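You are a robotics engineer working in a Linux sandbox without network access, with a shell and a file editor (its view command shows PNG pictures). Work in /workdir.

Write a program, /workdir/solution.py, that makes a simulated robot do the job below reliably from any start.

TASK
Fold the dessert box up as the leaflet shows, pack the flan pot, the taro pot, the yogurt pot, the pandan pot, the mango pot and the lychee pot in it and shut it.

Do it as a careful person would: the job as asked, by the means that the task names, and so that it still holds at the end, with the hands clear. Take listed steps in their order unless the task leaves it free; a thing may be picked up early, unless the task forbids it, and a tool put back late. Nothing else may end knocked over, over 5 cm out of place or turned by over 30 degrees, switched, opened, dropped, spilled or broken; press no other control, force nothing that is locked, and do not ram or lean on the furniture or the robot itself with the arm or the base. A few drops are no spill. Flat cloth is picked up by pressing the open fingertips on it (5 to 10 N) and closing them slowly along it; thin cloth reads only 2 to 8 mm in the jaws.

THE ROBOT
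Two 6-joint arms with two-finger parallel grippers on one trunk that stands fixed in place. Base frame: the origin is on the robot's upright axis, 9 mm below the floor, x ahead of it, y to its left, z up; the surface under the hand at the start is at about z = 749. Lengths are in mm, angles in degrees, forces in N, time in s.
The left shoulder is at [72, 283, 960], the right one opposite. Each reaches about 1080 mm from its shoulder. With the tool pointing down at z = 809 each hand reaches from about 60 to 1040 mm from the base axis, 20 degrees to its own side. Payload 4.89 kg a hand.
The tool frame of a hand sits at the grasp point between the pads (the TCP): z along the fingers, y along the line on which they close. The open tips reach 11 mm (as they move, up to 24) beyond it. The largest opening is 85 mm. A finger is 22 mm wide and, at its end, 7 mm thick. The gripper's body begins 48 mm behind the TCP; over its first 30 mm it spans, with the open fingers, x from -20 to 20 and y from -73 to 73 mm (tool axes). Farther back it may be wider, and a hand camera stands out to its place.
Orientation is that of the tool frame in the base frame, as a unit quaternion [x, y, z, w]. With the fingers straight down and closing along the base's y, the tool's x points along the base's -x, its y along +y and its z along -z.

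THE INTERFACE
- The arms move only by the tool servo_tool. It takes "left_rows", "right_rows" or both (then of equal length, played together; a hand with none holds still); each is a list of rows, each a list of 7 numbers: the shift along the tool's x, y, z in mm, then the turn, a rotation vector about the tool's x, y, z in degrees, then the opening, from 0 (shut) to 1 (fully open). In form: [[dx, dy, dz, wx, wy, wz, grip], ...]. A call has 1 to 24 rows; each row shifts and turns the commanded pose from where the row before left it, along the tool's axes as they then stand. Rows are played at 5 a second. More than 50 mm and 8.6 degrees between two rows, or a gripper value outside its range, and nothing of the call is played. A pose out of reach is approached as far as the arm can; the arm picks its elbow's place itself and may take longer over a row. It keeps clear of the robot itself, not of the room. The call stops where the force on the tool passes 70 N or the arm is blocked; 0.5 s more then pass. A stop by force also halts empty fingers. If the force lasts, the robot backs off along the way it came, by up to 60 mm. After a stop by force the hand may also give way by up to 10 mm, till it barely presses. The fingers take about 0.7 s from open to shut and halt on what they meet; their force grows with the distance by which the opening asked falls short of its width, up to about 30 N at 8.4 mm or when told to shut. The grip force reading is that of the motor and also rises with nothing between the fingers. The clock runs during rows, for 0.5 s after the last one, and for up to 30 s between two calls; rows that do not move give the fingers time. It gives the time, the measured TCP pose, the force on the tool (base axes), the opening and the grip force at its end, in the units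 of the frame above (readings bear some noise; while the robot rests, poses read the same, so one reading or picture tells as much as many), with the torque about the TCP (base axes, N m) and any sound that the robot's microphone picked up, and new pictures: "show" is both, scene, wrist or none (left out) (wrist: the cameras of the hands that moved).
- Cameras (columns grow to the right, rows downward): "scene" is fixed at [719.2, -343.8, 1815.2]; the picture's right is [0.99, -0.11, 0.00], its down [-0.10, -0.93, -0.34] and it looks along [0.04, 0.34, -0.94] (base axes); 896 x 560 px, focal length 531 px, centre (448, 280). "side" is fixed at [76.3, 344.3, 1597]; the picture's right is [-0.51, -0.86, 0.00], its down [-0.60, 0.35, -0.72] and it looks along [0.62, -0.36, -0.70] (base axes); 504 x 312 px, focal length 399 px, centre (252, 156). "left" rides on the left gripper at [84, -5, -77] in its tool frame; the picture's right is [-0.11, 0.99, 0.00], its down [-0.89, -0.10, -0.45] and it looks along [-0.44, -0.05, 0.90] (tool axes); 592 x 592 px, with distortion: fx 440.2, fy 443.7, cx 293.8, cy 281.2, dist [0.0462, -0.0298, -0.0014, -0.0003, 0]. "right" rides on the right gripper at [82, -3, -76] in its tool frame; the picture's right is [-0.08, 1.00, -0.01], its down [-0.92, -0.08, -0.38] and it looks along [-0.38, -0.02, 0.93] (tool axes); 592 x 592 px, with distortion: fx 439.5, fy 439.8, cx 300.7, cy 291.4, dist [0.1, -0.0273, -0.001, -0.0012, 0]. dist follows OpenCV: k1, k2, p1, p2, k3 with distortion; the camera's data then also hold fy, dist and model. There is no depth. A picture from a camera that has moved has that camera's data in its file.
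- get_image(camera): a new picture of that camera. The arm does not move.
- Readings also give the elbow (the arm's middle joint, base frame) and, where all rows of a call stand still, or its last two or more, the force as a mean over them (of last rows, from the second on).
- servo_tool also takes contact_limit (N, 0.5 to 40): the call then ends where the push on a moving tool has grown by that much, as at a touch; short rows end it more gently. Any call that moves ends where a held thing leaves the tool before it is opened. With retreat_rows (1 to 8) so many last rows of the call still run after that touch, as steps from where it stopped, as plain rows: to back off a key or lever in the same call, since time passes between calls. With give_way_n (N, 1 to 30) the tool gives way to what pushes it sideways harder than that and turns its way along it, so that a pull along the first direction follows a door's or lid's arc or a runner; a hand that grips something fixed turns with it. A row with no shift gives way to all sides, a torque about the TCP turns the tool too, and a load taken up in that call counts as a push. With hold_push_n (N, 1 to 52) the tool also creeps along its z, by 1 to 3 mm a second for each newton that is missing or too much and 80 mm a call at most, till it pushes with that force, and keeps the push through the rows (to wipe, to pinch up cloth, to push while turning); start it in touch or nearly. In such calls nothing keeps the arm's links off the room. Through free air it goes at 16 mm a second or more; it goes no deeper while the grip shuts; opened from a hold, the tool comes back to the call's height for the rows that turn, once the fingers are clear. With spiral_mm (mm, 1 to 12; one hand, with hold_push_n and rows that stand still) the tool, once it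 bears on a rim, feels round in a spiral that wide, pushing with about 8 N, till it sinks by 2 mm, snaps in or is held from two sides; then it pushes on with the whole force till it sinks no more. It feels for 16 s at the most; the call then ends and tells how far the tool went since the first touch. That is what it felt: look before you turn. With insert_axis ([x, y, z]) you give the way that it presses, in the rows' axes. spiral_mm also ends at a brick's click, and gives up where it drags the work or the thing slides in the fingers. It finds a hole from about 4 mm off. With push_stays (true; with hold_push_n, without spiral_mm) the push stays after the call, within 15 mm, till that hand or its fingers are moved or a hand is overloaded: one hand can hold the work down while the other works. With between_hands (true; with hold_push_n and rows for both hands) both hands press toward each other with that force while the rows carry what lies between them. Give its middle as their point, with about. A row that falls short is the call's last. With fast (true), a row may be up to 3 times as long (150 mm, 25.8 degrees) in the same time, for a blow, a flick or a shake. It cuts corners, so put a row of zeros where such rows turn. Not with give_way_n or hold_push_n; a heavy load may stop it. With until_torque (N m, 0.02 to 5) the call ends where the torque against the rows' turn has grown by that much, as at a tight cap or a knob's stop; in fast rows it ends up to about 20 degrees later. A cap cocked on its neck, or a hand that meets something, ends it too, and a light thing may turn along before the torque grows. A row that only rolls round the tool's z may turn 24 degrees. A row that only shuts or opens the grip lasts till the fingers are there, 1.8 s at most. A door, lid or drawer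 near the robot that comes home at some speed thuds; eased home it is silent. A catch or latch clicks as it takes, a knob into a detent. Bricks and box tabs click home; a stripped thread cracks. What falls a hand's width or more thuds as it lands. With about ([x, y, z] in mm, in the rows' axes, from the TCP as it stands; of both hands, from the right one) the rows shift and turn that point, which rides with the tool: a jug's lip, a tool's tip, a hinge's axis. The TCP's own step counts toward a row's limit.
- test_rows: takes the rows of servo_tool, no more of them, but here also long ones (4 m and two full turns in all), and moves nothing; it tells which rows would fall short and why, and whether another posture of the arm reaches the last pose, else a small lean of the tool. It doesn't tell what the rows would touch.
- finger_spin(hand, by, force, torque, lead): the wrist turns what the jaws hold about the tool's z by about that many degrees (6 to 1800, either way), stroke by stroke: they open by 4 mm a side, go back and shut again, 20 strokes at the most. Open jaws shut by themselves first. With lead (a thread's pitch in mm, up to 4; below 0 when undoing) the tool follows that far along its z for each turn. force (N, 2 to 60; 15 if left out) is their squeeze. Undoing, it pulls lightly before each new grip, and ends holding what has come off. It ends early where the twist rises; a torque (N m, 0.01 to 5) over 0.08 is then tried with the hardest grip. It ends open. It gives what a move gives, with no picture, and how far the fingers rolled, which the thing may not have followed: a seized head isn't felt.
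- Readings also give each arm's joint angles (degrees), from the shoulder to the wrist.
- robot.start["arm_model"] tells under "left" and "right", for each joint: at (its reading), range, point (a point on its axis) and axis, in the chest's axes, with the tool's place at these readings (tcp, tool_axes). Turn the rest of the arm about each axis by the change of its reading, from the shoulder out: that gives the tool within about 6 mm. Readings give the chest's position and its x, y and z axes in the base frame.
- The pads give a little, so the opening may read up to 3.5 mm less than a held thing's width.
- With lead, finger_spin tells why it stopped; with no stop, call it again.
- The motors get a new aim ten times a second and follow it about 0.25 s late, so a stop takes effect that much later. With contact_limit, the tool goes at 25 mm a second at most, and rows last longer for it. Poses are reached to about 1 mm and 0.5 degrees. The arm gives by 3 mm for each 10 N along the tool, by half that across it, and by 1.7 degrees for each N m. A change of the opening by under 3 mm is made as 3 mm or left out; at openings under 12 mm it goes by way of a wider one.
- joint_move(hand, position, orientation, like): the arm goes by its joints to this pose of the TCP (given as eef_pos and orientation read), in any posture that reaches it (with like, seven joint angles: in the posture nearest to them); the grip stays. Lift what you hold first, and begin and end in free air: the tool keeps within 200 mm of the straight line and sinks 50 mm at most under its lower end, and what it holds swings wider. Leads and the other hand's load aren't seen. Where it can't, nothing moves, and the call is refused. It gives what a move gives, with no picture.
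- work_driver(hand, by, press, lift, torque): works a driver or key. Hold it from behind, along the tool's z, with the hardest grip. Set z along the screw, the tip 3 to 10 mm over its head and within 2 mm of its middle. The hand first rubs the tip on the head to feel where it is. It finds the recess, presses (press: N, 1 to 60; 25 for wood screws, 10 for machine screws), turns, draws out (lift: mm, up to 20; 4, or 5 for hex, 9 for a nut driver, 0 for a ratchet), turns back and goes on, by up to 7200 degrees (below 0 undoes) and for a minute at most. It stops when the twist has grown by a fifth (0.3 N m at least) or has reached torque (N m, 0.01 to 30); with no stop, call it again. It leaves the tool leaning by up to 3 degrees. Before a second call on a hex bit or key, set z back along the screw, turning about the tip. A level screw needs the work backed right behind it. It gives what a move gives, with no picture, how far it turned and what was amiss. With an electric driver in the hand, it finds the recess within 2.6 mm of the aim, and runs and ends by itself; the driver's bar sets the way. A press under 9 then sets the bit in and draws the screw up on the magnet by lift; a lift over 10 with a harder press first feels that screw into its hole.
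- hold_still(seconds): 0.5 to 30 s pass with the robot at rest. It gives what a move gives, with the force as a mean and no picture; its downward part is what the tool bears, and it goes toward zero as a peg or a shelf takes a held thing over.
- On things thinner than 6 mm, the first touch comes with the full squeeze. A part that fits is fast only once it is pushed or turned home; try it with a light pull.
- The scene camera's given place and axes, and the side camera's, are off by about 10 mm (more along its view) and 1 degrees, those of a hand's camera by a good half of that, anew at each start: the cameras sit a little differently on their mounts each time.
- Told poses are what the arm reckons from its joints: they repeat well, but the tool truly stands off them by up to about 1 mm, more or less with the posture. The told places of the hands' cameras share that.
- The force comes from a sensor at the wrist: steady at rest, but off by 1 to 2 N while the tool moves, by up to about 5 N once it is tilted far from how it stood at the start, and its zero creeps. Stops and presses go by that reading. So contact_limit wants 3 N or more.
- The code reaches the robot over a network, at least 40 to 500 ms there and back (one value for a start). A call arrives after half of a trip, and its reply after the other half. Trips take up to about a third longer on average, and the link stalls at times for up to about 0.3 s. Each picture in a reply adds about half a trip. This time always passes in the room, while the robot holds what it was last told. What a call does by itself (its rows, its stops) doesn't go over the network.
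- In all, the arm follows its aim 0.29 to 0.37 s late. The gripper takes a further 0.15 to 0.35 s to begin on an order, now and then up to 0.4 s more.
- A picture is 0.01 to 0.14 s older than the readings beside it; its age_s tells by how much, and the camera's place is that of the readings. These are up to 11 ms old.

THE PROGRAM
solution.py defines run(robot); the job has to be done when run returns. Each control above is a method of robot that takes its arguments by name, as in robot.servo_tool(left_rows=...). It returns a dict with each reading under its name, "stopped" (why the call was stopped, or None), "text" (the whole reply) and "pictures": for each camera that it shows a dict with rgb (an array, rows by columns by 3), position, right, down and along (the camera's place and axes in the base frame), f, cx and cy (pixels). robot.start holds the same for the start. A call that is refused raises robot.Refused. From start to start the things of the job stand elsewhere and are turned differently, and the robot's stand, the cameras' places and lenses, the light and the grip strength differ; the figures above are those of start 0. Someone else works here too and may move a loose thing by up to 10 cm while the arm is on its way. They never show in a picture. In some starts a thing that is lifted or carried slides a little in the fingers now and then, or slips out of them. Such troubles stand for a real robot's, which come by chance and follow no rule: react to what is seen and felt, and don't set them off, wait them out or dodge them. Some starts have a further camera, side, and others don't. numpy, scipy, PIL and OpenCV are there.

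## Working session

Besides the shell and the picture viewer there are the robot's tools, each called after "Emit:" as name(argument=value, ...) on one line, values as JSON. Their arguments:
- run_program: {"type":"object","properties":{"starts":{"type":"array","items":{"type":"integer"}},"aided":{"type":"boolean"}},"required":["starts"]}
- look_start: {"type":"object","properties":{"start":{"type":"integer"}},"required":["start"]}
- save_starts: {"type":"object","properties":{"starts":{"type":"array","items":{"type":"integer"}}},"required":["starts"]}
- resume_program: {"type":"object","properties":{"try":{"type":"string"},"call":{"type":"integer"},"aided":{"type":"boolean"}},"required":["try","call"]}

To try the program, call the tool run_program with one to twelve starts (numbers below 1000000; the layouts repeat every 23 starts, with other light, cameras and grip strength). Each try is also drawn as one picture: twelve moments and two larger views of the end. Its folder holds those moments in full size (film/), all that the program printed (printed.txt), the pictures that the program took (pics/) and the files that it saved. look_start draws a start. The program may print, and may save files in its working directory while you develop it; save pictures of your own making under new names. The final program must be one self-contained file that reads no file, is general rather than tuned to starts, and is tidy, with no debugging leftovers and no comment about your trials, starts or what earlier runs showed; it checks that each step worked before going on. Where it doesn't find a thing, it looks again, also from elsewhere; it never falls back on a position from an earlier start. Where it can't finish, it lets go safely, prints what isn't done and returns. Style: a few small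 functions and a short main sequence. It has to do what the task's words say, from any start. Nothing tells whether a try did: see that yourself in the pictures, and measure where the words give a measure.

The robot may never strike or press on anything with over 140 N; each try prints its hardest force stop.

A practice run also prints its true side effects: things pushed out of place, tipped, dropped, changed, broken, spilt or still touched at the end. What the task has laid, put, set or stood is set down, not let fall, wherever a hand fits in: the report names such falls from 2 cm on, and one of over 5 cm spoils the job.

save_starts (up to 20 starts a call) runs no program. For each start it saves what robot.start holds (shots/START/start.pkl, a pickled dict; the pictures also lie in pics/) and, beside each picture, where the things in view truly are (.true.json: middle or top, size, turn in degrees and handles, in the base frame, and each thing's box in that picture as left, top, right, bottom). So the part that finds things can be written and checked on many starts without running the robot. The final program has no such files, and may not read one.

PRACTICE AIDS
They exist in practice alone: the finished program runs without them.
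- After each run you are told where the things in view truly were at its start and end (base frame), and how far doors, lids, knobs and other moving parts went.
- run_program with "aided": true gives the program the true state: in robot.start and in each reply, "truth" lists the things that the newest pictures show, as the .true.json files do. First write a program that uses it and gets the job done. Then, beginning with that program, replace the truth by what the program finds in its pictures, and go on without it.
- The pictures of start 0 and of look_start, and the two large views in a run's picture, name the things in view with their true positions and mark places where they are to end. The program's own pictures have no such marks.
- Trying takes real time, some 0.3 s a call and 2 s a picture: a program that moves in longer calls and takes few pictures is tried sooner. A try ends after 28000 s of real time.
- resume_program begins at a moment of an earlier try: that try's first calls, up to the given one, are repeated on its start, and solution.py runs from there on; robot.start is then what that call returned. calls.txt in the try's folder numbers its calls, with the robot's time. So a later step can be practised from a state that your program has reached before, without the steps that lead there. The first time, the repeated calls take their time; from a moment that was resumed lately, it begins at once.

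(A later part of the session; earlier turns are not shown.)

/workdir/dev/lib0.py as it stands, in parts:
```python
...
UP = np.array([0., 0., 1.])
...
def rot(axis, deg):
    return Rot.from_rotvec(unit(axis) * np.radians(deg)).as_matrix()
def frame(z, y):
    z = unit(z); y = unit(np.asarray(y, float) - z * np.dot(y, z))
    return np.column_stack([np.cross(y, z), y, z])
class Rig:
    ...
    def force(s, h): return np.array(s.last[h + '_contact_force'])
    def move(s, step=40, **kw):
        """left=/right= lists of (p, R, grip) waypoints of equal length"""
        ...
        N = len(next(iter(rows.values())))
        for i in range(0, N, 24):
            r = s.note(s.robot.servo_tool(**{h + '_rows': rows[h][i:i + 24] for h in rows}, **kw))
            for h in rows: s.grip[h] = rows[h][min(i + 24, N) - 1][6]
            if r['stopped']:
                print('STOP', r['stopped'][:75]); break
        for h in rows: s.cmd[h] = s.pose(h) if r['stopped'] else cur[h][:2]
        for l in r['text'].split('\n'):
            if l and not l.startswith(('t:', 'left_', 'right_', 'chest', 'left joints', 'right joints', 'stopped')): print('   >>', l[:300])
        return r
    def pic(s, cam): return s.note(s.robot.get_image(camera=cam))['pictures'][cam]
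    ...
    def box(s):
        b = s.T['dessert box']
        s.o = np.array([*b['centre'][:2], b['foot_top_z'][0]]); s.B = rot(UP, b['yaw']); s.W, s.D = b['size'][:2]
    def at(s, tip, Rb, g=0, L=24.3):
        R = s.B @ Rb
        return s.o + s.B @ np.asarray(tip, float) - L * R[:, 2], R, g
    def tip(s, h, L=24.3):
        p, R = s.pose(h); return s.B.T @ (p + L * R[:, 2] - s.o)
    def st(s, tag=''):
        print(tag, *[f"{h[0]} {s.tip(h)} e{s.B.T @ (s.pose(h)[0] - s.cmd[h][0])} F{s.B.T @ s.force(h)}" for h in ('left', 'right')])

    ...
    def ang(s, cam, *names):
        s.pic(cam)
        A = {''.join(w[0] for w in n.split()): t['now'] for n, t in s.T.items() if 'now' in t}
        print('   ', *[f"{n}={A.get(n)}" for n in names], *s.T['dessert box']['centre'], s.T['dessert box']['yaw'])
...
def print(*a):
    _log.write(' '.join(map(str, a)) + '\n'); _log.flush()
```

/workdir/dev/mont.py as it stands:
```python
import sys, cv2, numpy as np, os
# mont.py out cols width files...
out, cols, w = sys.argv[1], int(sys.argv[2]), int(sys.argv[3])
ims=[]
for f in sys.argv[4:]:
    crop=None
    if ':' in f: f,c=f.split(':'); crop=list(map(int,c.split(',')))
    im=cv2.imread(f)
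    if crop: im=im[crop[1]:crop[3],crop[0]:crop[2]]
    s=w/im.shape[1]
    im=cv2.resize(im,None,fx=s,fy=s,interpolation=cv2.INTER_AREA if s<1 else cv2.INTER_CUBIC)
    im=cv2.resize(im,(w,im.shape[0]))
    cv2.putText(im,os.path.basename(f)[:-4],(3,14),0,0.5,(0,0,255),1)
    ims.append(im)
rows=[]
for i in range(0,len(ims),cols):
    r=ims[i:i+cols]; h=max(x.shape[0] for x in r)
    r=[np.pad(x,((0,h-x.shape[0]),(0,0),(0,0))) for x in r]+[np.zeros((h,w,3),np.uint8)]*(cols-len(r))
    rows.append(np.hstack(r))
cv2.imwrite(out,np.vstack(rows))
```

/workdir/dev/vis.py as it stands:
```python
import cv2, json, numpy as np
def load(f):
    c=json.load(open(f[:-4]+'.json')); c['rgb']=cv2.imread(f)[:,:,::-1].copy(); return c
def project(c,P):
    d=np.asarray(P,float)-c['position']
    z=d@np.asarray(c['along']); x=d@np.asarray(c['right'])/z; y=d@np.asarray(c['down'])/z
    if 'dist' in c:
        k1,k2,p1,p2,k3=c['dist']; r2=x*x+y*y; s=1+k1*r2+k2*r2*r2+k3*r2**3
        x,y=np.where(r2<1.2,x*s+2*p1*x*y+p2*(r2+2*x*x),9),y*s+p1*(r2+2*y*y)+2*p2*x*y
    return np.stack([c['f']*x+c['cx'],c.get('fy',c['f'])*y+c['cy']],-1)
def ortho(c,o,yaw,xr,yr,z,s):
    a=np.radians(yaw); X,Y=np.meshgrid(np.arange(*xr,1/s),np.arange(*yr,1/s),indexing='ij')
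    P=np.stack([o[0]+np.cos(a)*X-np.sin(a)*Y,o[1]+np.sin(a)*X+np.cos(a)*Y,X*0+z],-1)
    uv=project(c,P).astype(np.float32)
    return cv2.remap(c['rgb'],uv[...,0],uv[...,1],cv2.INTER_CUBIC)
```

Emit:
run_program(starts=[0,23], aided=true)

```text
start 0: the program ran to its end; ended at 15 s after 7 calls; force stops 0; side effects: flan box is still touched; picture: runs/009_start0/film.png
truly, at the start (base frame, mm): dessert box middle [788.0, 56.0, 751.0], turned -161.0 degrees; flan pot middle [696.0, -315.0, 761.0], turned 79.0 degrees; dessert box inside top [789.0, 54.0, 752.0], turned -161.0 degrees; taro pot middle [584.0, 251.0, 761.0], turned 36.0 degrees; yogurt pot middle [782.0, 470.0, 761.0], turned -134.0 degrees; pandan pot middle [647.0, 366.0, 761.0], turned -178.0 degrees; mango pot middle [830.0, -280.0, 761.0], turned 77.0 degrees; lychee pot middle [931.0, -278.0, 761.0], turned 177.0 degrees; dessert box right lid wing middle [737.0, -171.0, 751.0], turned to 0.0 degrees (shut 90.0, open 0.0); dessert box right back ear middle [695.0, -81.0, 751.0], turned to 0.0 degrees (shut 90.0, open 0.0); dessert box lid middle [850.0, -129.0, 751.0], turned to -0.0 degrees (shut 90.0, open 0.0); dessert box lid flap middle [879.0, -215.0, 751.0], turned to 0.0 degrees (shut 90.0, open 0.0); dessert box right side middle [663.0, 13.0, 751.0], turned to 0.0 degrees (shut 90.0, open 0.0); dessert box back wall middle [820.0, -39.0, 751.0], turned to -0.0 degrees (shut 90.0, open 0.0); dessert box inner wall middle [738.0, 206.0, 751.0], turned to -0.0 degrees (shut 90.0, open 0.0); dessert box wall top middle [747.0, 178.0, 751.0], turned to -0.0 degrees (shut 90.0, open 0.0)
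truly, at the end (base frame, mm): dessert box middle [788.0, 56.0, 751.0], turned -161.0 degrees; flan pot middle [696.0, -315.0, 761.0], turned 79.0 degrees; dessert box inside top [789.0, 54.0, 752.0], turned -161.0 degrees; taro pot middle [584.0, 251.0, 761.0], turned 36.0 degrees; yogurt pot middle [782.0, 470.0, 761.0], turned -134.0 degrees; pandan pot middle [647.0, 366.0, 761.0], turned -178.0 degrees; mango pot middle [830.0, -280.0, 761.0], turned 77.0 degrees; lychee pot middle [931.0, -278.0, 761.0], turned 177.0 degrees; dessert box front wall middle [757.0, 151.0, 751.0], turned to 0.0 degrees (shut 90.0, open 0.0); dessert box right side middle [663.0, 13.0, 751.0], turned to -0.0 degrees (shut 90.0, open 0.0); dessert box wall top middle [747.0, 178.0, 751.0], turned to -0.0 degrees (shut 90.0, open 0.0); dessert box inner wall middle [738.0, 206.0, 751.0], turned to -0.0 degrees (shut 90.0, open 0.0); dessert box right back ear middle [695.0, -81.0, 751.0], turned to 0.0 degrees (shut 90.0, open 0.0); dessert box left front ear middle [881.0, 195.0, 751.0], turned to 0.0 degrees (shut 90.0, open 0.0); dessert box right front ear middle [631.0, 111.0, 751.0], turned to 0.0 degrees (shut 90.0, open 0.0); dessert box left side middle [914.0, 98.0, 751.0], turned to 0.0 degrees (shut 90.0, open 0.0)
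truly, parts that move: dessert box right lid wing turns from 90 (shut) to 0 (open) degrees: 0 at the start, 0 to 0 on the way, 0 at the end; dessert box right back ear turns from 90 (shut) to 0 (open) degrees: 0 at the start, 0 to 0 on the way, 0 at the end; dessert box lid turns from 90 (shut) to 0 (open) degrees: -0 at the start, -0 to -0 on the way, -0 at the end; dessert box lid flap turns from 90 (shut) to 0 (open) degrees: 0 at the start, 0 to 0 on the way, 0 at the end; dessert box right side turns from 90 (shut) to 0 (open) degrees: 0 at the start, 0 to 0 on the way, -0 at the end; dessert box back wall turns from 90 (shut) to 0 (open) degrees: -0 at the start, -0 to -0 on the way, -0 at the end; dessert box inner wall turns from 90 (shut) to 0 (open) degrees: -0 at the start, -0 to -0 on the way, -0 at the end; dessert box wall top turns from 90 (shut) to 0 (open) degrees: -0 at the start, -0 to -0 on the way, -0 at the end

start 23: the program ran to its end; ended at 14 s after 7 calls; force stops 0; side effects: flan box is still touched; picture: runs/009_start23/film.png
truly, at the start (base frame, mm): dessert box middle [788.0, 55.0, 751.0], turned -161.0 degrees; flan pot middle [696.0, -315.0, 761.0], turned 78.0 degrees; dessert box inside top [789.0, 54.0, 752.0], turned -161.0 degrees; taro pot middle [584.0, 251.0, 761.0], turned 36.0 degrees; yogurt pot middle [782.0, 470.0, 761.0], turned -134.0 degrees; pandan pot middle [647.0, 366.0, 761.0], turned -178.0 degrees; mango pot middle [830.0, -280.0, 761.0], turned 77.0 degrees; lychee pot middle [931.0, -279.0, 761.0], turned 177.0 degrees; dessert box right lid wing middle [737.0, -171.0, 751.0], turned to 0.0 degrees (shut 90.0, open 0.0); dessert box right back ear middle [695.0, -81.0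, 751.0], turned to 0.0 degrees (shut 90.0, open 0.0); dessert box right side middle [663.0, 13.0, 751.0], turned to 0.0 degrees (shut 90.0, open 0.0); dessert box lid middle [850.0, -130.0, 751.0], turned to -0.0 degrees (shut 90.0, open 0.0); dessert box right front ear middle [630.0, 111.0, 751.0], turned to -0.0 degrees (shut 90.0, open 0.0); dessert box back wall middle [820.0, -40.0, 751.0], turned to -0.0 degrees (shut 90.0, open 0.0); dessert box lid flap middle [879.0, -216.0, 751.0], turned to 0.0 degrees (shut 90.0, open 0.0); dessert box inner wall middle [738.0, 205.0, 751.0], turned to -0.0 degrees (shut 90.0, open 0.0)
truly, at the end (base frame, mm): dessert box middle [788.0, 55.0, 751.0], turned -161.0 degrees; flan pot middle [696.0, -315.0, 761.0], turned 78.0 degrees; dessert box inside top [789.0, 54.0, 752.0], turned -161.0 degrees; taro pot middle [584.0, 251.0, 761.0], turned 36.0 degrees; yogurt pot middle [782.0, 470.0, 761.0], turned -134.0 degrees; pandan pot middle [647.0, 366.0, 761.0], turned -178.0 degrees; mango pot middle [830.0, -280.0, 761.0], turned 77.0 degrees; lychee pot middle [931.0, -279.0, 761.0], turned 177.0 degrees; dessert box front wall middle [757.0, 150.0, 751.0], turned to 0.0 degrees (shut 90.0, open 0.0); dessert box right side middle [663.0, 13.0, 751.0], turned to -0.0 degrees (shut 90.0, open 0.0); dessert box wall top middle [747.0, 178.0, 751.0], turned to -0.0 degrees (shut 90.0, open 0.0); dessert box inner wall middle [738.0, 205.0, 751.0], turned to -0.0 degrees (shut 90.0, open 0.0); dessert box right back ear middle [695.0, -81.0, 751.0], turned to 0.0 degrees (shut 90.0, open 0.0); dessert box left front ear middle [881.0, 195.0, 751.0], turned to 0.0 degrees (shut 90.0, open 0.0); dessert box right front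 ear middle [631.0, 110.0, 751.0], turned to 0.0 degrees (shut 90.0, open 0.0); dessert box left side middle [914.0, 97.0, 751.0], turned to 0.0 degrees (shut 90.0, open 0.0)
truly, parts that move: dessert box right lid wing turns from 90 (shut) to 0 (open) degrees: 0 at the start, 0 to 0 on the way, 0 at the end; dessert box right back ear turns from 90 (shut) to 0 (open) degrees: 0 at the start, 0 to 0 on the way, 0 at the end; dessert box right side turns from 90 (shut) to 0 (open) degrees: 0 at the start, 0 to 0 on the way, -0 at the end; dessert box lid turns from 90 (shut) to 0 (open) degrees: -0 at the start, -0 to -0 on the way, -0 at the end; dessert box right front ear turns from 90 (shut) to 0 (open) degrees: -0 at the start, -0 to -0 on the way, 0 at the end; dessert box back wall turns from 90 (shut) to 0 (open) degrees: -0 at the start, -0 to -0 on the way, -0 at the end; dessert box lid flap turns from 90 (shut) to 0 (open) degrees: 0 at the start, 0 to 0 on the way, 0 at the end; dessert box inner wall turns from 90 (shut) to 0 (open) degrees: -0 at the start, -0 to -0 on the way, -0 at the end
```

```bash
cd /workdir; for d in $(ls -d runs/* | tail -2); do sed 's/l \[.*\] r \[/r [/' $d/log.txt; done
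```

```text
 r [162.3  19.9   0.9] e[ 1.6 -0.1  2.2] F[ 2.2 -0.6  3.5]
40 r [149.5  20.2  30.3] e[0.7 0.2 0.3] F[ 0.   0.1 -0.6]
    rs=-0.0 rfe=0.0 788.0 56.0 751.0 -161.0
 r [161.4  20.    1.3] e[ 0.7 -0.1  2.6] F[ 4.2 -0.9  8. ]
40 r [149.1  20.5  29.8] e[ 0.3  0.4 -0.2] F[ 0.3  0.3 -0.1]
    rs=-0.0 rfe=0.0 788.0 55.0 751.0 -161.0
```

```bash
cd /workdir; cat > dev/e3.py <<'E'
def run(robot):
    g = Rig(robot); g.box()
    D = frame([0,0,-1],[0,1,0])
    g.o = np.array([735., 340, 749]); g.B = np.eye(3)
    g.move(left=[([600,30,920], rot(UP,90)@D, 0.15)], right=[([600,-60,825], frame([0,1,0.3],[1,0,0]), 1)])
    g.pic('right')
    g.move(left=[(None,D,0)]); g.pic('right')
    g.move(left=[g.at([0,0,100],D)], right=[([560,-300,1000], D, 0)])
    for ax, t in [(0,0),(0,15),(0,30),(0,45),(0,55),(0,-30),(0,-45),(1,-15),(1,-30),(1,15),(1,30),(1,45),(1,60)]:
        R = D @ rot(np.eye(3)[ax], t)
        g.move(left=[g.at([0,0,16],R)])
        g.move(left=[g.at([0,0,-4],R)], step=1.5, contact_limit=3)
        g.move(left=[(g.cmd['left'][0] - 1.5*UP,)])
        z = g.tip('left')[2]
        print(ax, t, round(z,2), round(z/max(1e-3,abs(np.sin(np.radians(t)))),1), g.force('left'))
        g.move(left=[g.at([0,0,16],R)])
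E
cat dev/lib0.py dev/e3.py > solution.py
```

```text
(no output)
```

Emit:
run_program(starts=[0], aided=true)

```text
start 0: the program ran to its end; ended at 97 s after 57 calls; force stops 0; side effects: none; picture: runs/010_start0/film.png
truly, at the start (base frame, mm): dessert box middle [788.0, 56.0, 751.0], turned -161.0 degrees; flan pot middle [696.0, -315.0, 761.0], turned 79.0 degrees; dessert box inside top [789.0, 54.0, 752.0], turned -161.0 degrees; taro pot middle [584.0, 251.0, 761.0], turned 36.0 degrees; yogurt pot middle [782.0, 470.0, 761.0], turned -134.0 degrees; pandan pot middle [647.0, 366.0, 761.0], turned -178.0 degrees; mango pot middle [830.0, -280.0, 761.0], turned 77.0 degrees; lychee pot middle [931.0, -278.0, 761.0], turned 177.0 degrees; dessert box right lid wing middle [737.0, -171.0, 751.0], turned to 0.0 degrees (shut 90.0, open 0.0); dessert box right back ear middle [695.0, -81.0, 751.0], turned to 0.0 degrees (shut 90.0, open 0.0); dessert box lid middle [850.0, -129.0, 751.0], turned to -0.0 degrees (shut 90.0, open 0.0); dessert box lid flap middle [879.0, -215.0, 751.0], turned to 0.0 degrees (shut 90.0, open 0.0); dessert box right side middle [663.0, 13.0, 751.0], turned to 0.0 degrees (shut 90.0, open 0.0); dessert box back wall middle [820.0, -39.0, 751.0], turned to -0.0 degrees (shut 90.0, open 0.0); dessert box inner wall middle [738.0, 206.0, 751.0], turned to -0.0 degrees (shut 90.0, open 0.0); dessert box wall top middle [747.0, 178.0, 751.0], turned to -0.0 degrees (shut 90.0, open 0.0)
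truly, at the end (base frame, mm): dessert box middle [788.0, 56.0, 751.0], turned -161.0 degrees; flan pot middle [700.0, -311.0, 761.0], turned 81.0 degrees; dessert box inside top [789.0, 54.0, 752.0], turned -161.0 degrees; taro pot middle [584.0, 251.0, 761.0], turned 36.0 degrees; yogurt pot middle [782.0, 470.0, 761.0], turned -134.0 degrees; pandan pot middle [647.0, 366.0, 761.0], turned -178.0 degrees; mango pot middle [830.0, -280.0, 761.0], turned 77.0 degrees; lychee pot middle [931.0, -278.0, 761.0], turned 177.0 degrees; dessert box inner wall middle [738.0, 206.0, 751.0], turned to -0.0 degrees (shut 90.0, open 0.0); dessert box wall top middle [747.0, 178.0, 751.0], turned to -0.0 degrees (shut 90.0, open 0.0); dessert box front wall middle [756.0, 151.0, 751.0], turned to -0.0 degrees (shut 90.0, open 0.0); dessert box left front ear middle [881.0, 195.0, 751.0], turned to -0.0 degrees (shut 90.0, open 0.0); dessert box right front ear middle [630.0, 111.0, 751.0], turned to -0.0 degrees (shut 90.0, open 0.0); dessert box left side middle [914.0, 98.0, 751.0], turned to 0.0 degrees (shut 90.0, open 0.0); dessert box right lid wing middle [737.0, -171.0, 751.0], turned to 0.0 degrees (shut 90.0, open 0.0); dessert box right side middle [663.0, 13.0, 751.0], turned to 0.0 degrees (shut 90.0, open 0.0)
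truly, parts that move: dessert box right lid wing turns from 90 (shut) to 0 (open) degrees: 0 at the start, 0 to 0 on the way, 0 at the end; dessert box right back ear turns from 90 (shut) to 0 (open) degrees: 0 at the start, 0 to 0 on the way, 0 at the end; dessert box lid turns from 90 (shut) to 0 (open) degrees: -0 at the start, -0 to -0 on the way, -0 at the end; dessert box lid flap turns from 90 (shut) to 0 (open) degrees: 0 at the start, 0 to 0 on the way, 0 at the end; dessert box right side turns from 90 (shut) to 0 (open) degrees: 0 at the start, 0 to 0 on the way, 0 at the end; dessert box back wall turns from 90 (shut) to 0 (open) degrees: -0 at the start, -0 to -0 on the way, -0 at the end; dessert box inner wall turns from 90 (shut) to 0 (open) degrees: -0 at the start, -0 to -0 on the way, -0 at the end; dessert box wall top turns from 90 (shut) to 0 (open) degrees: -0 at the start, -0 to -0 on the way, -0 at the end
```

```bash
cd /workdir; d=$(ls -d runs/* | tail -1); grep -v "force on the tool" $d/log.txt; python3 dev/mont.py tmp/a.png 2 700 $(ls $d/pics/00[1-9]_right.png)
```

```text
STOP stopped in row 17 (right hand): the arm was blocked (forearm on something o
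   >> the right forearm leant on something, up to 244 N
   >> hardest press of base, trunk or arm so far: 233 N
   >> stops so far: 1
   >> the right forearm leant on something, up to 53 N
   >> hardest press of base, trunk or arm so far: 233 N
   >> stops so far: 1
   >> the right forearm leant on something, up to 17 N
   >> hardest press of base, trunk or arm so far: 233 N
   >> stops so far: 1
   >> hardest press of base, trunk or arm so far: 233 N
   >> stops so far: 1
   >> hardest press of base, trunk or arm so far: 233 N
   >> stops so far: 1
   >> hardest press of base, trunk or arm so far: 233 N
   >> stops so far: 1
0 0 0.0 0.0 [-1.6  0.1  5. ]
   >> hardest press of base, trunk or arm so far: 233 N
   >> stops so far: 1
   >> hardest press of base, trunk or arm so far: 233 N
   >> stops so far: 1
   >> hardest press of base, trunk or arm so far: 233 N
   >> stops so far: 1
   >> hardest press of base, trunk or arm so far: 233 N
   >> stops so far: 1
0 15 0.75 2.9 [ 0.6 -0.3  3.7]
   >> hardest press of base, trunk or arm so far: 233 N
   >> stops so far: 1
   >> hardest press of base, trunk or arm so far: 233 N
   >> stops so far: 1
   >> hardest press of base, trunk or arm so far: 233 N
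   >> stops so far: 1
   >> hardest press of base, trunk or arm so far: 233 N
   >> stops so far: 1
0 30 2.01 4.0 [ 1.4 -0.7  4.3]
   >> hardest press of base, trunk or arm so far: 233 N
   >> stops so far: 1
   >> hardest press of base, trunk or arm so far: 233 N
   >> stops so far: 1
   >> hardest press of base, trunk or arm so far: 233 N
   >> stops so far: 1
   >> hardest press of base, trunk or arm so far: 233 N
   >> stops so far: 1
0 45 3.47 4.9 [ 0.9 -1.2  6.8]
   >> hardest press of base, trunk or arm so far: 233 N
   >> stops so far: 1
   >> hardest press of base, trunk or arm so far: 233 N
   >> stops so far: 1
   >> hardest press of base, trunk or arm so far: 233 N
   >> stops so far: 1
   >> hardest press of base, trunk or arm so far: 233 N
   >> stops so far: 1
0 55 5.34 6.5 [ 1.  -0.6  4.6]
   >> hardest press of base, trunk or arm so far: 233 N
   >> stops so far: 1
   >> hardest press of base, trunk or arm so far: 233 N
   >> stops so far: 1
   >> hardest press of base, trunk or arm so far: 233 N
   >> stops so far: 1
   >> hardest press of base, trunk or arm so far: 233 N
   >> stops so far: 1
0 -30 1.98 4.0 [-2.7  0.   0.8]
   >> hardest press of base, trunk or arm so far: 233 N
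   >> stops so far: 1
   >> hardest press of base, trunk or arm so far: 233 N
   >> stops so far: 1
   >> hardest press of base, trunk or arm so far: 233 N
   >> stops so far: 1
   >> hardest press of base, trunk or arm so far: 233 N
   >> stops so far: 1
0 -45 3.3 4.7 [-4.4  0.  -1.1]
   >> hardest press of base, trunk or arm so far: 233 N
   >> stops so far: 1
   >> hardest press of base, trunk or arm so far: 233 N
   >> stops so far: 1
   >> hardest press of base, trunk or arm so far: 233 N
   >> stops so far: 1
   >> hardest press of base, trunk or arm so far: 233 N
   >> stops so far: 1
1 -15 2.46 9.5 [ 1.9 -0.9  3.2]
   >> hardest press of base, trunk or arm so far: 233 N
   >> stops so far: 1
   >> hardest press of base, trunk or arm so far: 233 N
   >> stops so far: 1
   >> hardest press of base, trunk or arm so far: 233 N
   >> stops so far: 1
   >> hardest press of base, trunk or arm so far: 233 N
   >> stops so far: 1
1 -30 5.38 10.8 [ 2.3 -1.6  3.5]
   >> hardest press of base, trunk or arm so far: 233 N
   >> stops so far: 1
   >> hardest press of base, trunk or arm so far: 233 N
   >> stops so far: 1
   >> hardest press of base, trunk or arm so far: 233 N
   >> stops so far: 1
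   >> hardest press of base, trunk or arm so far: 233 N
   >> stops so far: 1
1 15 2.6 10.0 [-2.1  1.   2.6]
   >> hardest press of base, trunk or arm so far: 233 N
   >> stops so far: 1
   >> hardest press of base, trunk or arm so far: 233 N
   >> stops so far: 1
   >> hardest press of base, trunk or arm so far: 233 N
   >> stops so far: 1
   >> hardest press of base, trunk or arm so far: 233 N
   >> stops so far: 1
1 30 5.46 10.9 [-3.7  1.1  1.8]
   >> hardest press of base, trunk or arm so far: 233 N
   >> stops so far: 1
   >> hardest press of base, trunk or arm so far: 233 N
   >> stops so far: 1
   >> hardest press of base, trunk or arm so far: 233 N
   >> stops so far: 1
   >> hardest press of base, trunk or arm so far: 233 N
   >> stops so far: 1
1 45 7.63 10.8 [-5.5  1.7  4.2]
   >> hardest press of base, trunk or arm so far: 233 N
   >> stops so far: 1
   >> left hand out of reach, approached as far as the arm can: row 2 (row 2: joint 3 at its end (1 is at the shoulder); short by 5.0 mm and 8.0 degrees)
   >> hardest press of base, trunk or arm so far: 233 N
   >> stops so far: 1
   >> hardest press of base, trunk or arm so far: 233 N
   >> stops so far: 1
   >> hardest press of base, trunk or arm so far: 233 N
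   >> stops so far: 1
1 60 8.64 10.0 [-4.6  1.6  1.1]
   >> left hand out of reach, approached as far as the arm can: row 1 (row 1: joint 3 at its end (1 is at the shoulder); short by 8.0 mm and 8.0 degrees)
   >> hardest press of base, trunk or arm so far: 233 N
   >> stops so far: 1
```

View /workdir/tmp/a.png

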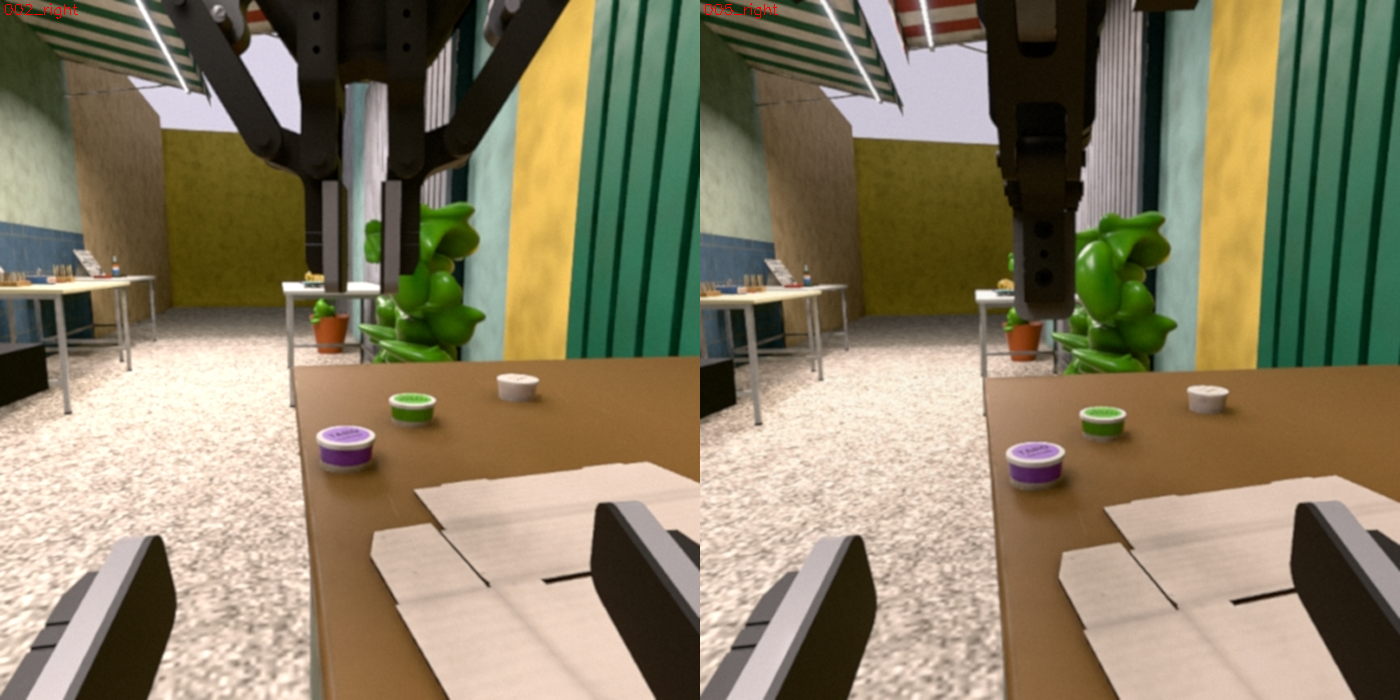

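```bash
cd /workdir; sed -i "s/'right joints', 'stopped'/'right joints', 'stopped', 'hardest', 'stops so'/" dev/lib0.py; cat > dev/e2.py <<'E'
def run(robot):
    g = Rig(robot); g.box(); W, D = g.W, g.D; H = 51.7
    RL = frame([-0.3, 0.6, -0.75], [-1, 0, 0])
    RR = rot([0,1,0], 8) @ frame([0, 0, -1], [1,0,0]); off = [0,42.5,11]; gr = 1
    P = lambda x, z: g.at(np.array([x, 20, z]) - RR @ off, RR, gr, 0)
    E = W/2 + H
    g.move(left=[g.at([-20, -60, 60], RL)], right=[P(E+6, 60)])
    g.move(left=[g.at([-20, -60, 20], RL)])
    g.move(left=[g.at([-20, -60, -5], RL)], step=3)
    z = .5; comp = 6
    g.move(right=[P(E + 6, 8)]); g.move(right=[P(E + 6, -1), P(E - comp + 1, -.5)], step=3); g.st()
    arc = lambda a, r, o=0: P(W/2 + r * np.cos(np.radians(a)) + o * np.sin(np.radians(a)), z + r * np.sin(np.radians(a)) - o * np.cos(np.radians(a)))
    g.move(right=[arc(b, H - comp) for b in range(5, 61, 5)]); g.st(60); g.ang('right','rs','rfe')
    if g.T['right side']['now'] < 20: return
    g.move(right=[P(E + 16, 40), P(E + 16, 70)]); g.ang('right','rs','rfe')
    off = [0,-4,24.3]; gr = 0
    g.move(right=[P(E + 16, 70)]*4 + [P(E+16, 12)])
    a0 = 20
    for a in (90, 120, 120, 140, 160, 175):
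        g.move(right=[arc(b, 42, 2) for b in np.linspace(a0, a, 2 + int(a - a0) // 10)]); g.st(a); g.ang('right','rs','rfe')
        a0 = max(20, a - 110)
        g.move(right=[arc(b, 42, 2) for b in np.linspace(a, a0, 7)]); g.ang('right','rs','rfe')
    robot.hold_still(seconds=20); g.ang('right','rs','rfe')
    g.move(right=[arc(b, 42, 2) for b in np.linspace(a0, a, 2 + int(a - a0) // 10)]); g.st(a); g.ang('right','rs','rfe')
    robot.hold_still(seconds=8); g.st(a)
    g.move(right=[arc(b, 42, 2) for b in np.linspace(a, a0, 7)]); g.ang('right','rs','rfe')
E
cat dev/lib0.py dev/e2.py > solution.py
```

```text
(no output)
```

Emit:
run_program(starts=[0], aided=true)

```text
start 0: the program ran to its end; ended at 92 s after 41 calls; force stops 0; side effects: flan box is still touched; picture: runs/011_start0/film.png
truly, at the start (base frame, mm): dessert box middle [788.0, 56.0, 751.0], turned -161.0 degrees; flan pot middle [696.0, -315.0, 761.0], turned 79.0 degrees; dessert box inside top [789.0, 54.0, 752.0], turned -161.0 degrees; taro pot middle [584.0, 251.0, 761.0], turned 36.0 degrees; yogurt pot middle [782.0, 470.0, 761.0], turned -134.0 degrees; pandan pot middle [647.0, 366.0, 761.0], turned -178.0 degrees; mango pot middle [830.0, -280.0, 761.0], turned 77.0 degrees; lychee pot middle [931.0, -278.0, 761.0], turned 177.0 degrees; dessert box right lid wing middle [737.0, -171.0, 751.0], turned to 0.0 degrees (shut 90.0, open 0.0); dessert box right back ear middle [695.0, -81.0, 751.0], turned to 0.0 degrees (shut 90.0, open 0.0); dessert box lid middle [850.0, -129.0, 751.0], turned to -0.0 degrees (shut 90.0, open 0.0); dessert box lid flap middle [879.0, -215.0, 751.0], turned to 0.0 degrees (shut 90.0, open 0.0); dessert box right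 side middle [663.0, 13.0, 751.0], turned to 0.0 degrees (shut 90.0, open 0.0); dessert box back wall middle [820.0, -39.0, 751.0], turned to -0.0 degrees (shut 90.0, open 0.0); dessert box inner wall middle [738.0, 206.0, 751.0], turned to -0.0 degrees (shut 90.0, open 0.0); dessert box wall top middle [747.0, 178.0, 751.0], turned to -0.0 degrees (shut 90.0, open 0.0)
truly, at the end (base frame, mm): dessert box middle [795.0, 58.0, 751.0], turned -160.0 degrees; flan pot middle [696.0, -315.0, 761.0], turned 79.0 degrees; dessert box inside top [795.0, 57.0, 752.0], turned -160.0 degrees; taro pot middle [584.0, 251.0, 761.0], turned 36.0 degrees; yogurt pot middle [782.0, 470.0, 761.0], turned -134.0 degrees; pandan pot middle [647.0, 366.0, 761.0], turned -178.0 degrees; mango pot middle [830.0, -280.0, 761.0], turned 77.0 degrees; lychee pot middle [931.0, -278.0, 761.0], turned 177.0 degrees; dessert box front wall middle [759.0, 152.0, 751.0], turned to 0.0 degrees (shut 90.0, open 0.0); dessert box right side middle [697.0, 22.0, 777.0], turned to 95.8 degrees (shut 90.0, open 0.0); dessert box wall top middle [749.0, 180.0, 751.0], turned to -0.0 degrees (shut 90.0, open 0.0); dessert box right back ear middle [710.0, -71.0, 779.0], turned to -44.7 degrees (shut 90.0, open 0.0); dessert box inner wall middle [739.0, 207.0, 751.0], turned to -0.0 degrees (shut 90.0, open 0.0); dessert box right front ear middle [644.0, 102.0, 779.0], turned to -44.6 degrees (shut 90.0, open 0.0); dessert box left front ear middle [882.0, 201.0, 751.0], turned to 0.0 degrees (shut 90.0, open 0.0); dessert box left side middle [918.0, 105.0, 751.0], turned to 0.0 degrees (shut 90.0, open 0.0)
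truly, parts that move: dessert box right lid wing turns from 90 (shut) to 0 (open) degrees: 0 at the start, 0 to 0 on the way, 0 at the end; dessert box right back ear turns from 90 (shut) to 0 (open) degrees: 0 at the start, -78.6 to 0 on the way, -44.7 at the end; dessert box lid turns from 90 (shut) to 0 (open) degrees: -0 at the start, -0 to -0 on the way, -0 at the end; dessert box lid flap turns from 90 (shut) to 0 (open) degrees: 0 at the start, 0 to 0 on the way, 0 at the end; dessert box right side turns from 90 (shut) to 0 (open) degrees: 0 at the start, 0 to 160.9 on the way, 95.8 at the end; dessert box back wall turns from 90 (shut) to 0 (open) degrees: -0 at the start, -0 to -0 on the way, 0 at the end; dessert box inner wall turns from 90 (shut) to 0 (open) degrees: -0 at the start, -0 to -0 on the way, -0 at the end; dessert box wall top turns from 90 (shut) to 0 (open) degrees: -0 at the start, -0 to -0 on the way, -0 at the end
```

```bash
cd /workdir; for d in $(ls -d runs/* | tail -1); do sed 's/l \[.*\] r \[/r [/' $d/log.txt; done
```

```text
 r [111.7  20.5  -6.5] e[2.7 0.4 1.3] F[9.2 2.4 4.3]
60 r [87.9 21.4 35. ] e[2.6 1.4 2.2] F[10.5  4.2  8. ]
    rs=54.0 rfe=0.0 791.0 57.0 751.0 -161.0
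    rs=23.6 rfe=0.0 791.0 57.0 751.0 -161.0
90 r [111.7  20.   42.6] e[-0.3  0.   0.7] F[ 3.1 -1.3  2.3]
    rs=88.4 rfe=0.0 795.0 59.0 751.0 -160.0
    rs=44.0 rfe=0.0 795.0 59.0 751.0 -160.0
120 r [90.2 19.9 37.6] e[-0.5 -0.1  0.3] F[ 2.8 -1.3  1. ]
    rs=114.5 rfe=0.0 795.0 59.0 751.0 -160.0
    rs=58.3 rfe=0.0 795.0 59.0 751.0 -160.0
120 r [90.5 20.2 37.6] e[-0.2  0.2  0.3] F[ 1.8 -1.8  2.5]
    rs=113.9 rfe=0.0 795.0 59.0 751.0 -160.0
    rs=61.4 rfe=0.0 795.0 59.0 751.0 -160.0
140 r [78.4 20.  29.7] e[-0.6  0.   1.3] F[ 1.3 -0.9  3.7]
    rs=132.8 rfe=0.0 795.0 59.0 751.0 -160.0
    rs=69.3 rfe=0.0 795.0 59.0 751.0 -160.0
160 r [72.6 20.4 23.1] e[1.4 0.4 6.9] F[11.6  1.  15.2]
    rs=145.0 rfe=-21.1 795.0 59.0 751.0 -160.0
    rs=77.5 rfe=-9.4 795.0 59.0 751.0 -160.0
175 r [70.4 20.3 18.3] e[ 2.   0.3 12.7] F[16.  1. 26.]
    rs=157.3 rfe=-62.4 795.0 59.0 751.0 -160.0
    rs=85.3 rfe=-35.7 795.0 59.0 751.0 -160.0
    rs=85.3 rfe=-35.7 794.0 58.0 751.0 -160.0
175 r [69.3 20.2 13.8] e[1.  0.3 8.2] F[12.4  1.6 20.2]
    rs=160.8 rfe=-77.3 794.0 58.0 751.0 -160.0
175 r [69.3 20.2 13.8] e[1.  0.3 8.2] F[12.4  1.6 20.2]
    rs=95.8 rfe=-44.6 795.0 58.0 751.0 -160.0
```

```bash
cd /workdir; cat > /tmp/a.py <<'E'
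import sys; sys.path.insert(0,'dev')
from vis import *
ims=[]; s=0.3
for i in range(24):
    c=load(f'shots/{i}/pics/000_scene.png')
    z=[t for t in json.load(open(f'shots/{i}/pics/000_scene.true.json'))['things'] if 'foot_top_z' in t][0]['foot_top_z'][0]
    im=ortho(c,(0,0),180,(-1350,-450),(-800,800),z,s)[:,:,::-1].copy()
    px=lambda x,y:(int((800-y)*s),int((1350-x)*s))
    for y in (420,-420): cv2.circle(im,px(60,y),int(900*s),(0,255,255),1)
    for x in (600,800,1000,1200): cv2.line(im,px(x,800),px(x,740),(0,0,255),1); cv2.line(im,px(x,10),px(x,-10),(0,0,255),1); cv2.putText(im,str(x),px(x,800),0,0.35,(0,0,255))
    cv2.putText(im,str(i),(440,20),0,0.7,(0,0,255),2)
    ims.append(im)
cv2.imwrite('tmp/a.png',np.vstack([np.hstack(ims[j*4:j*4+4]) for j in range(6)]))
E
python3 /tmp/a.py
```

```text
(no output)
```

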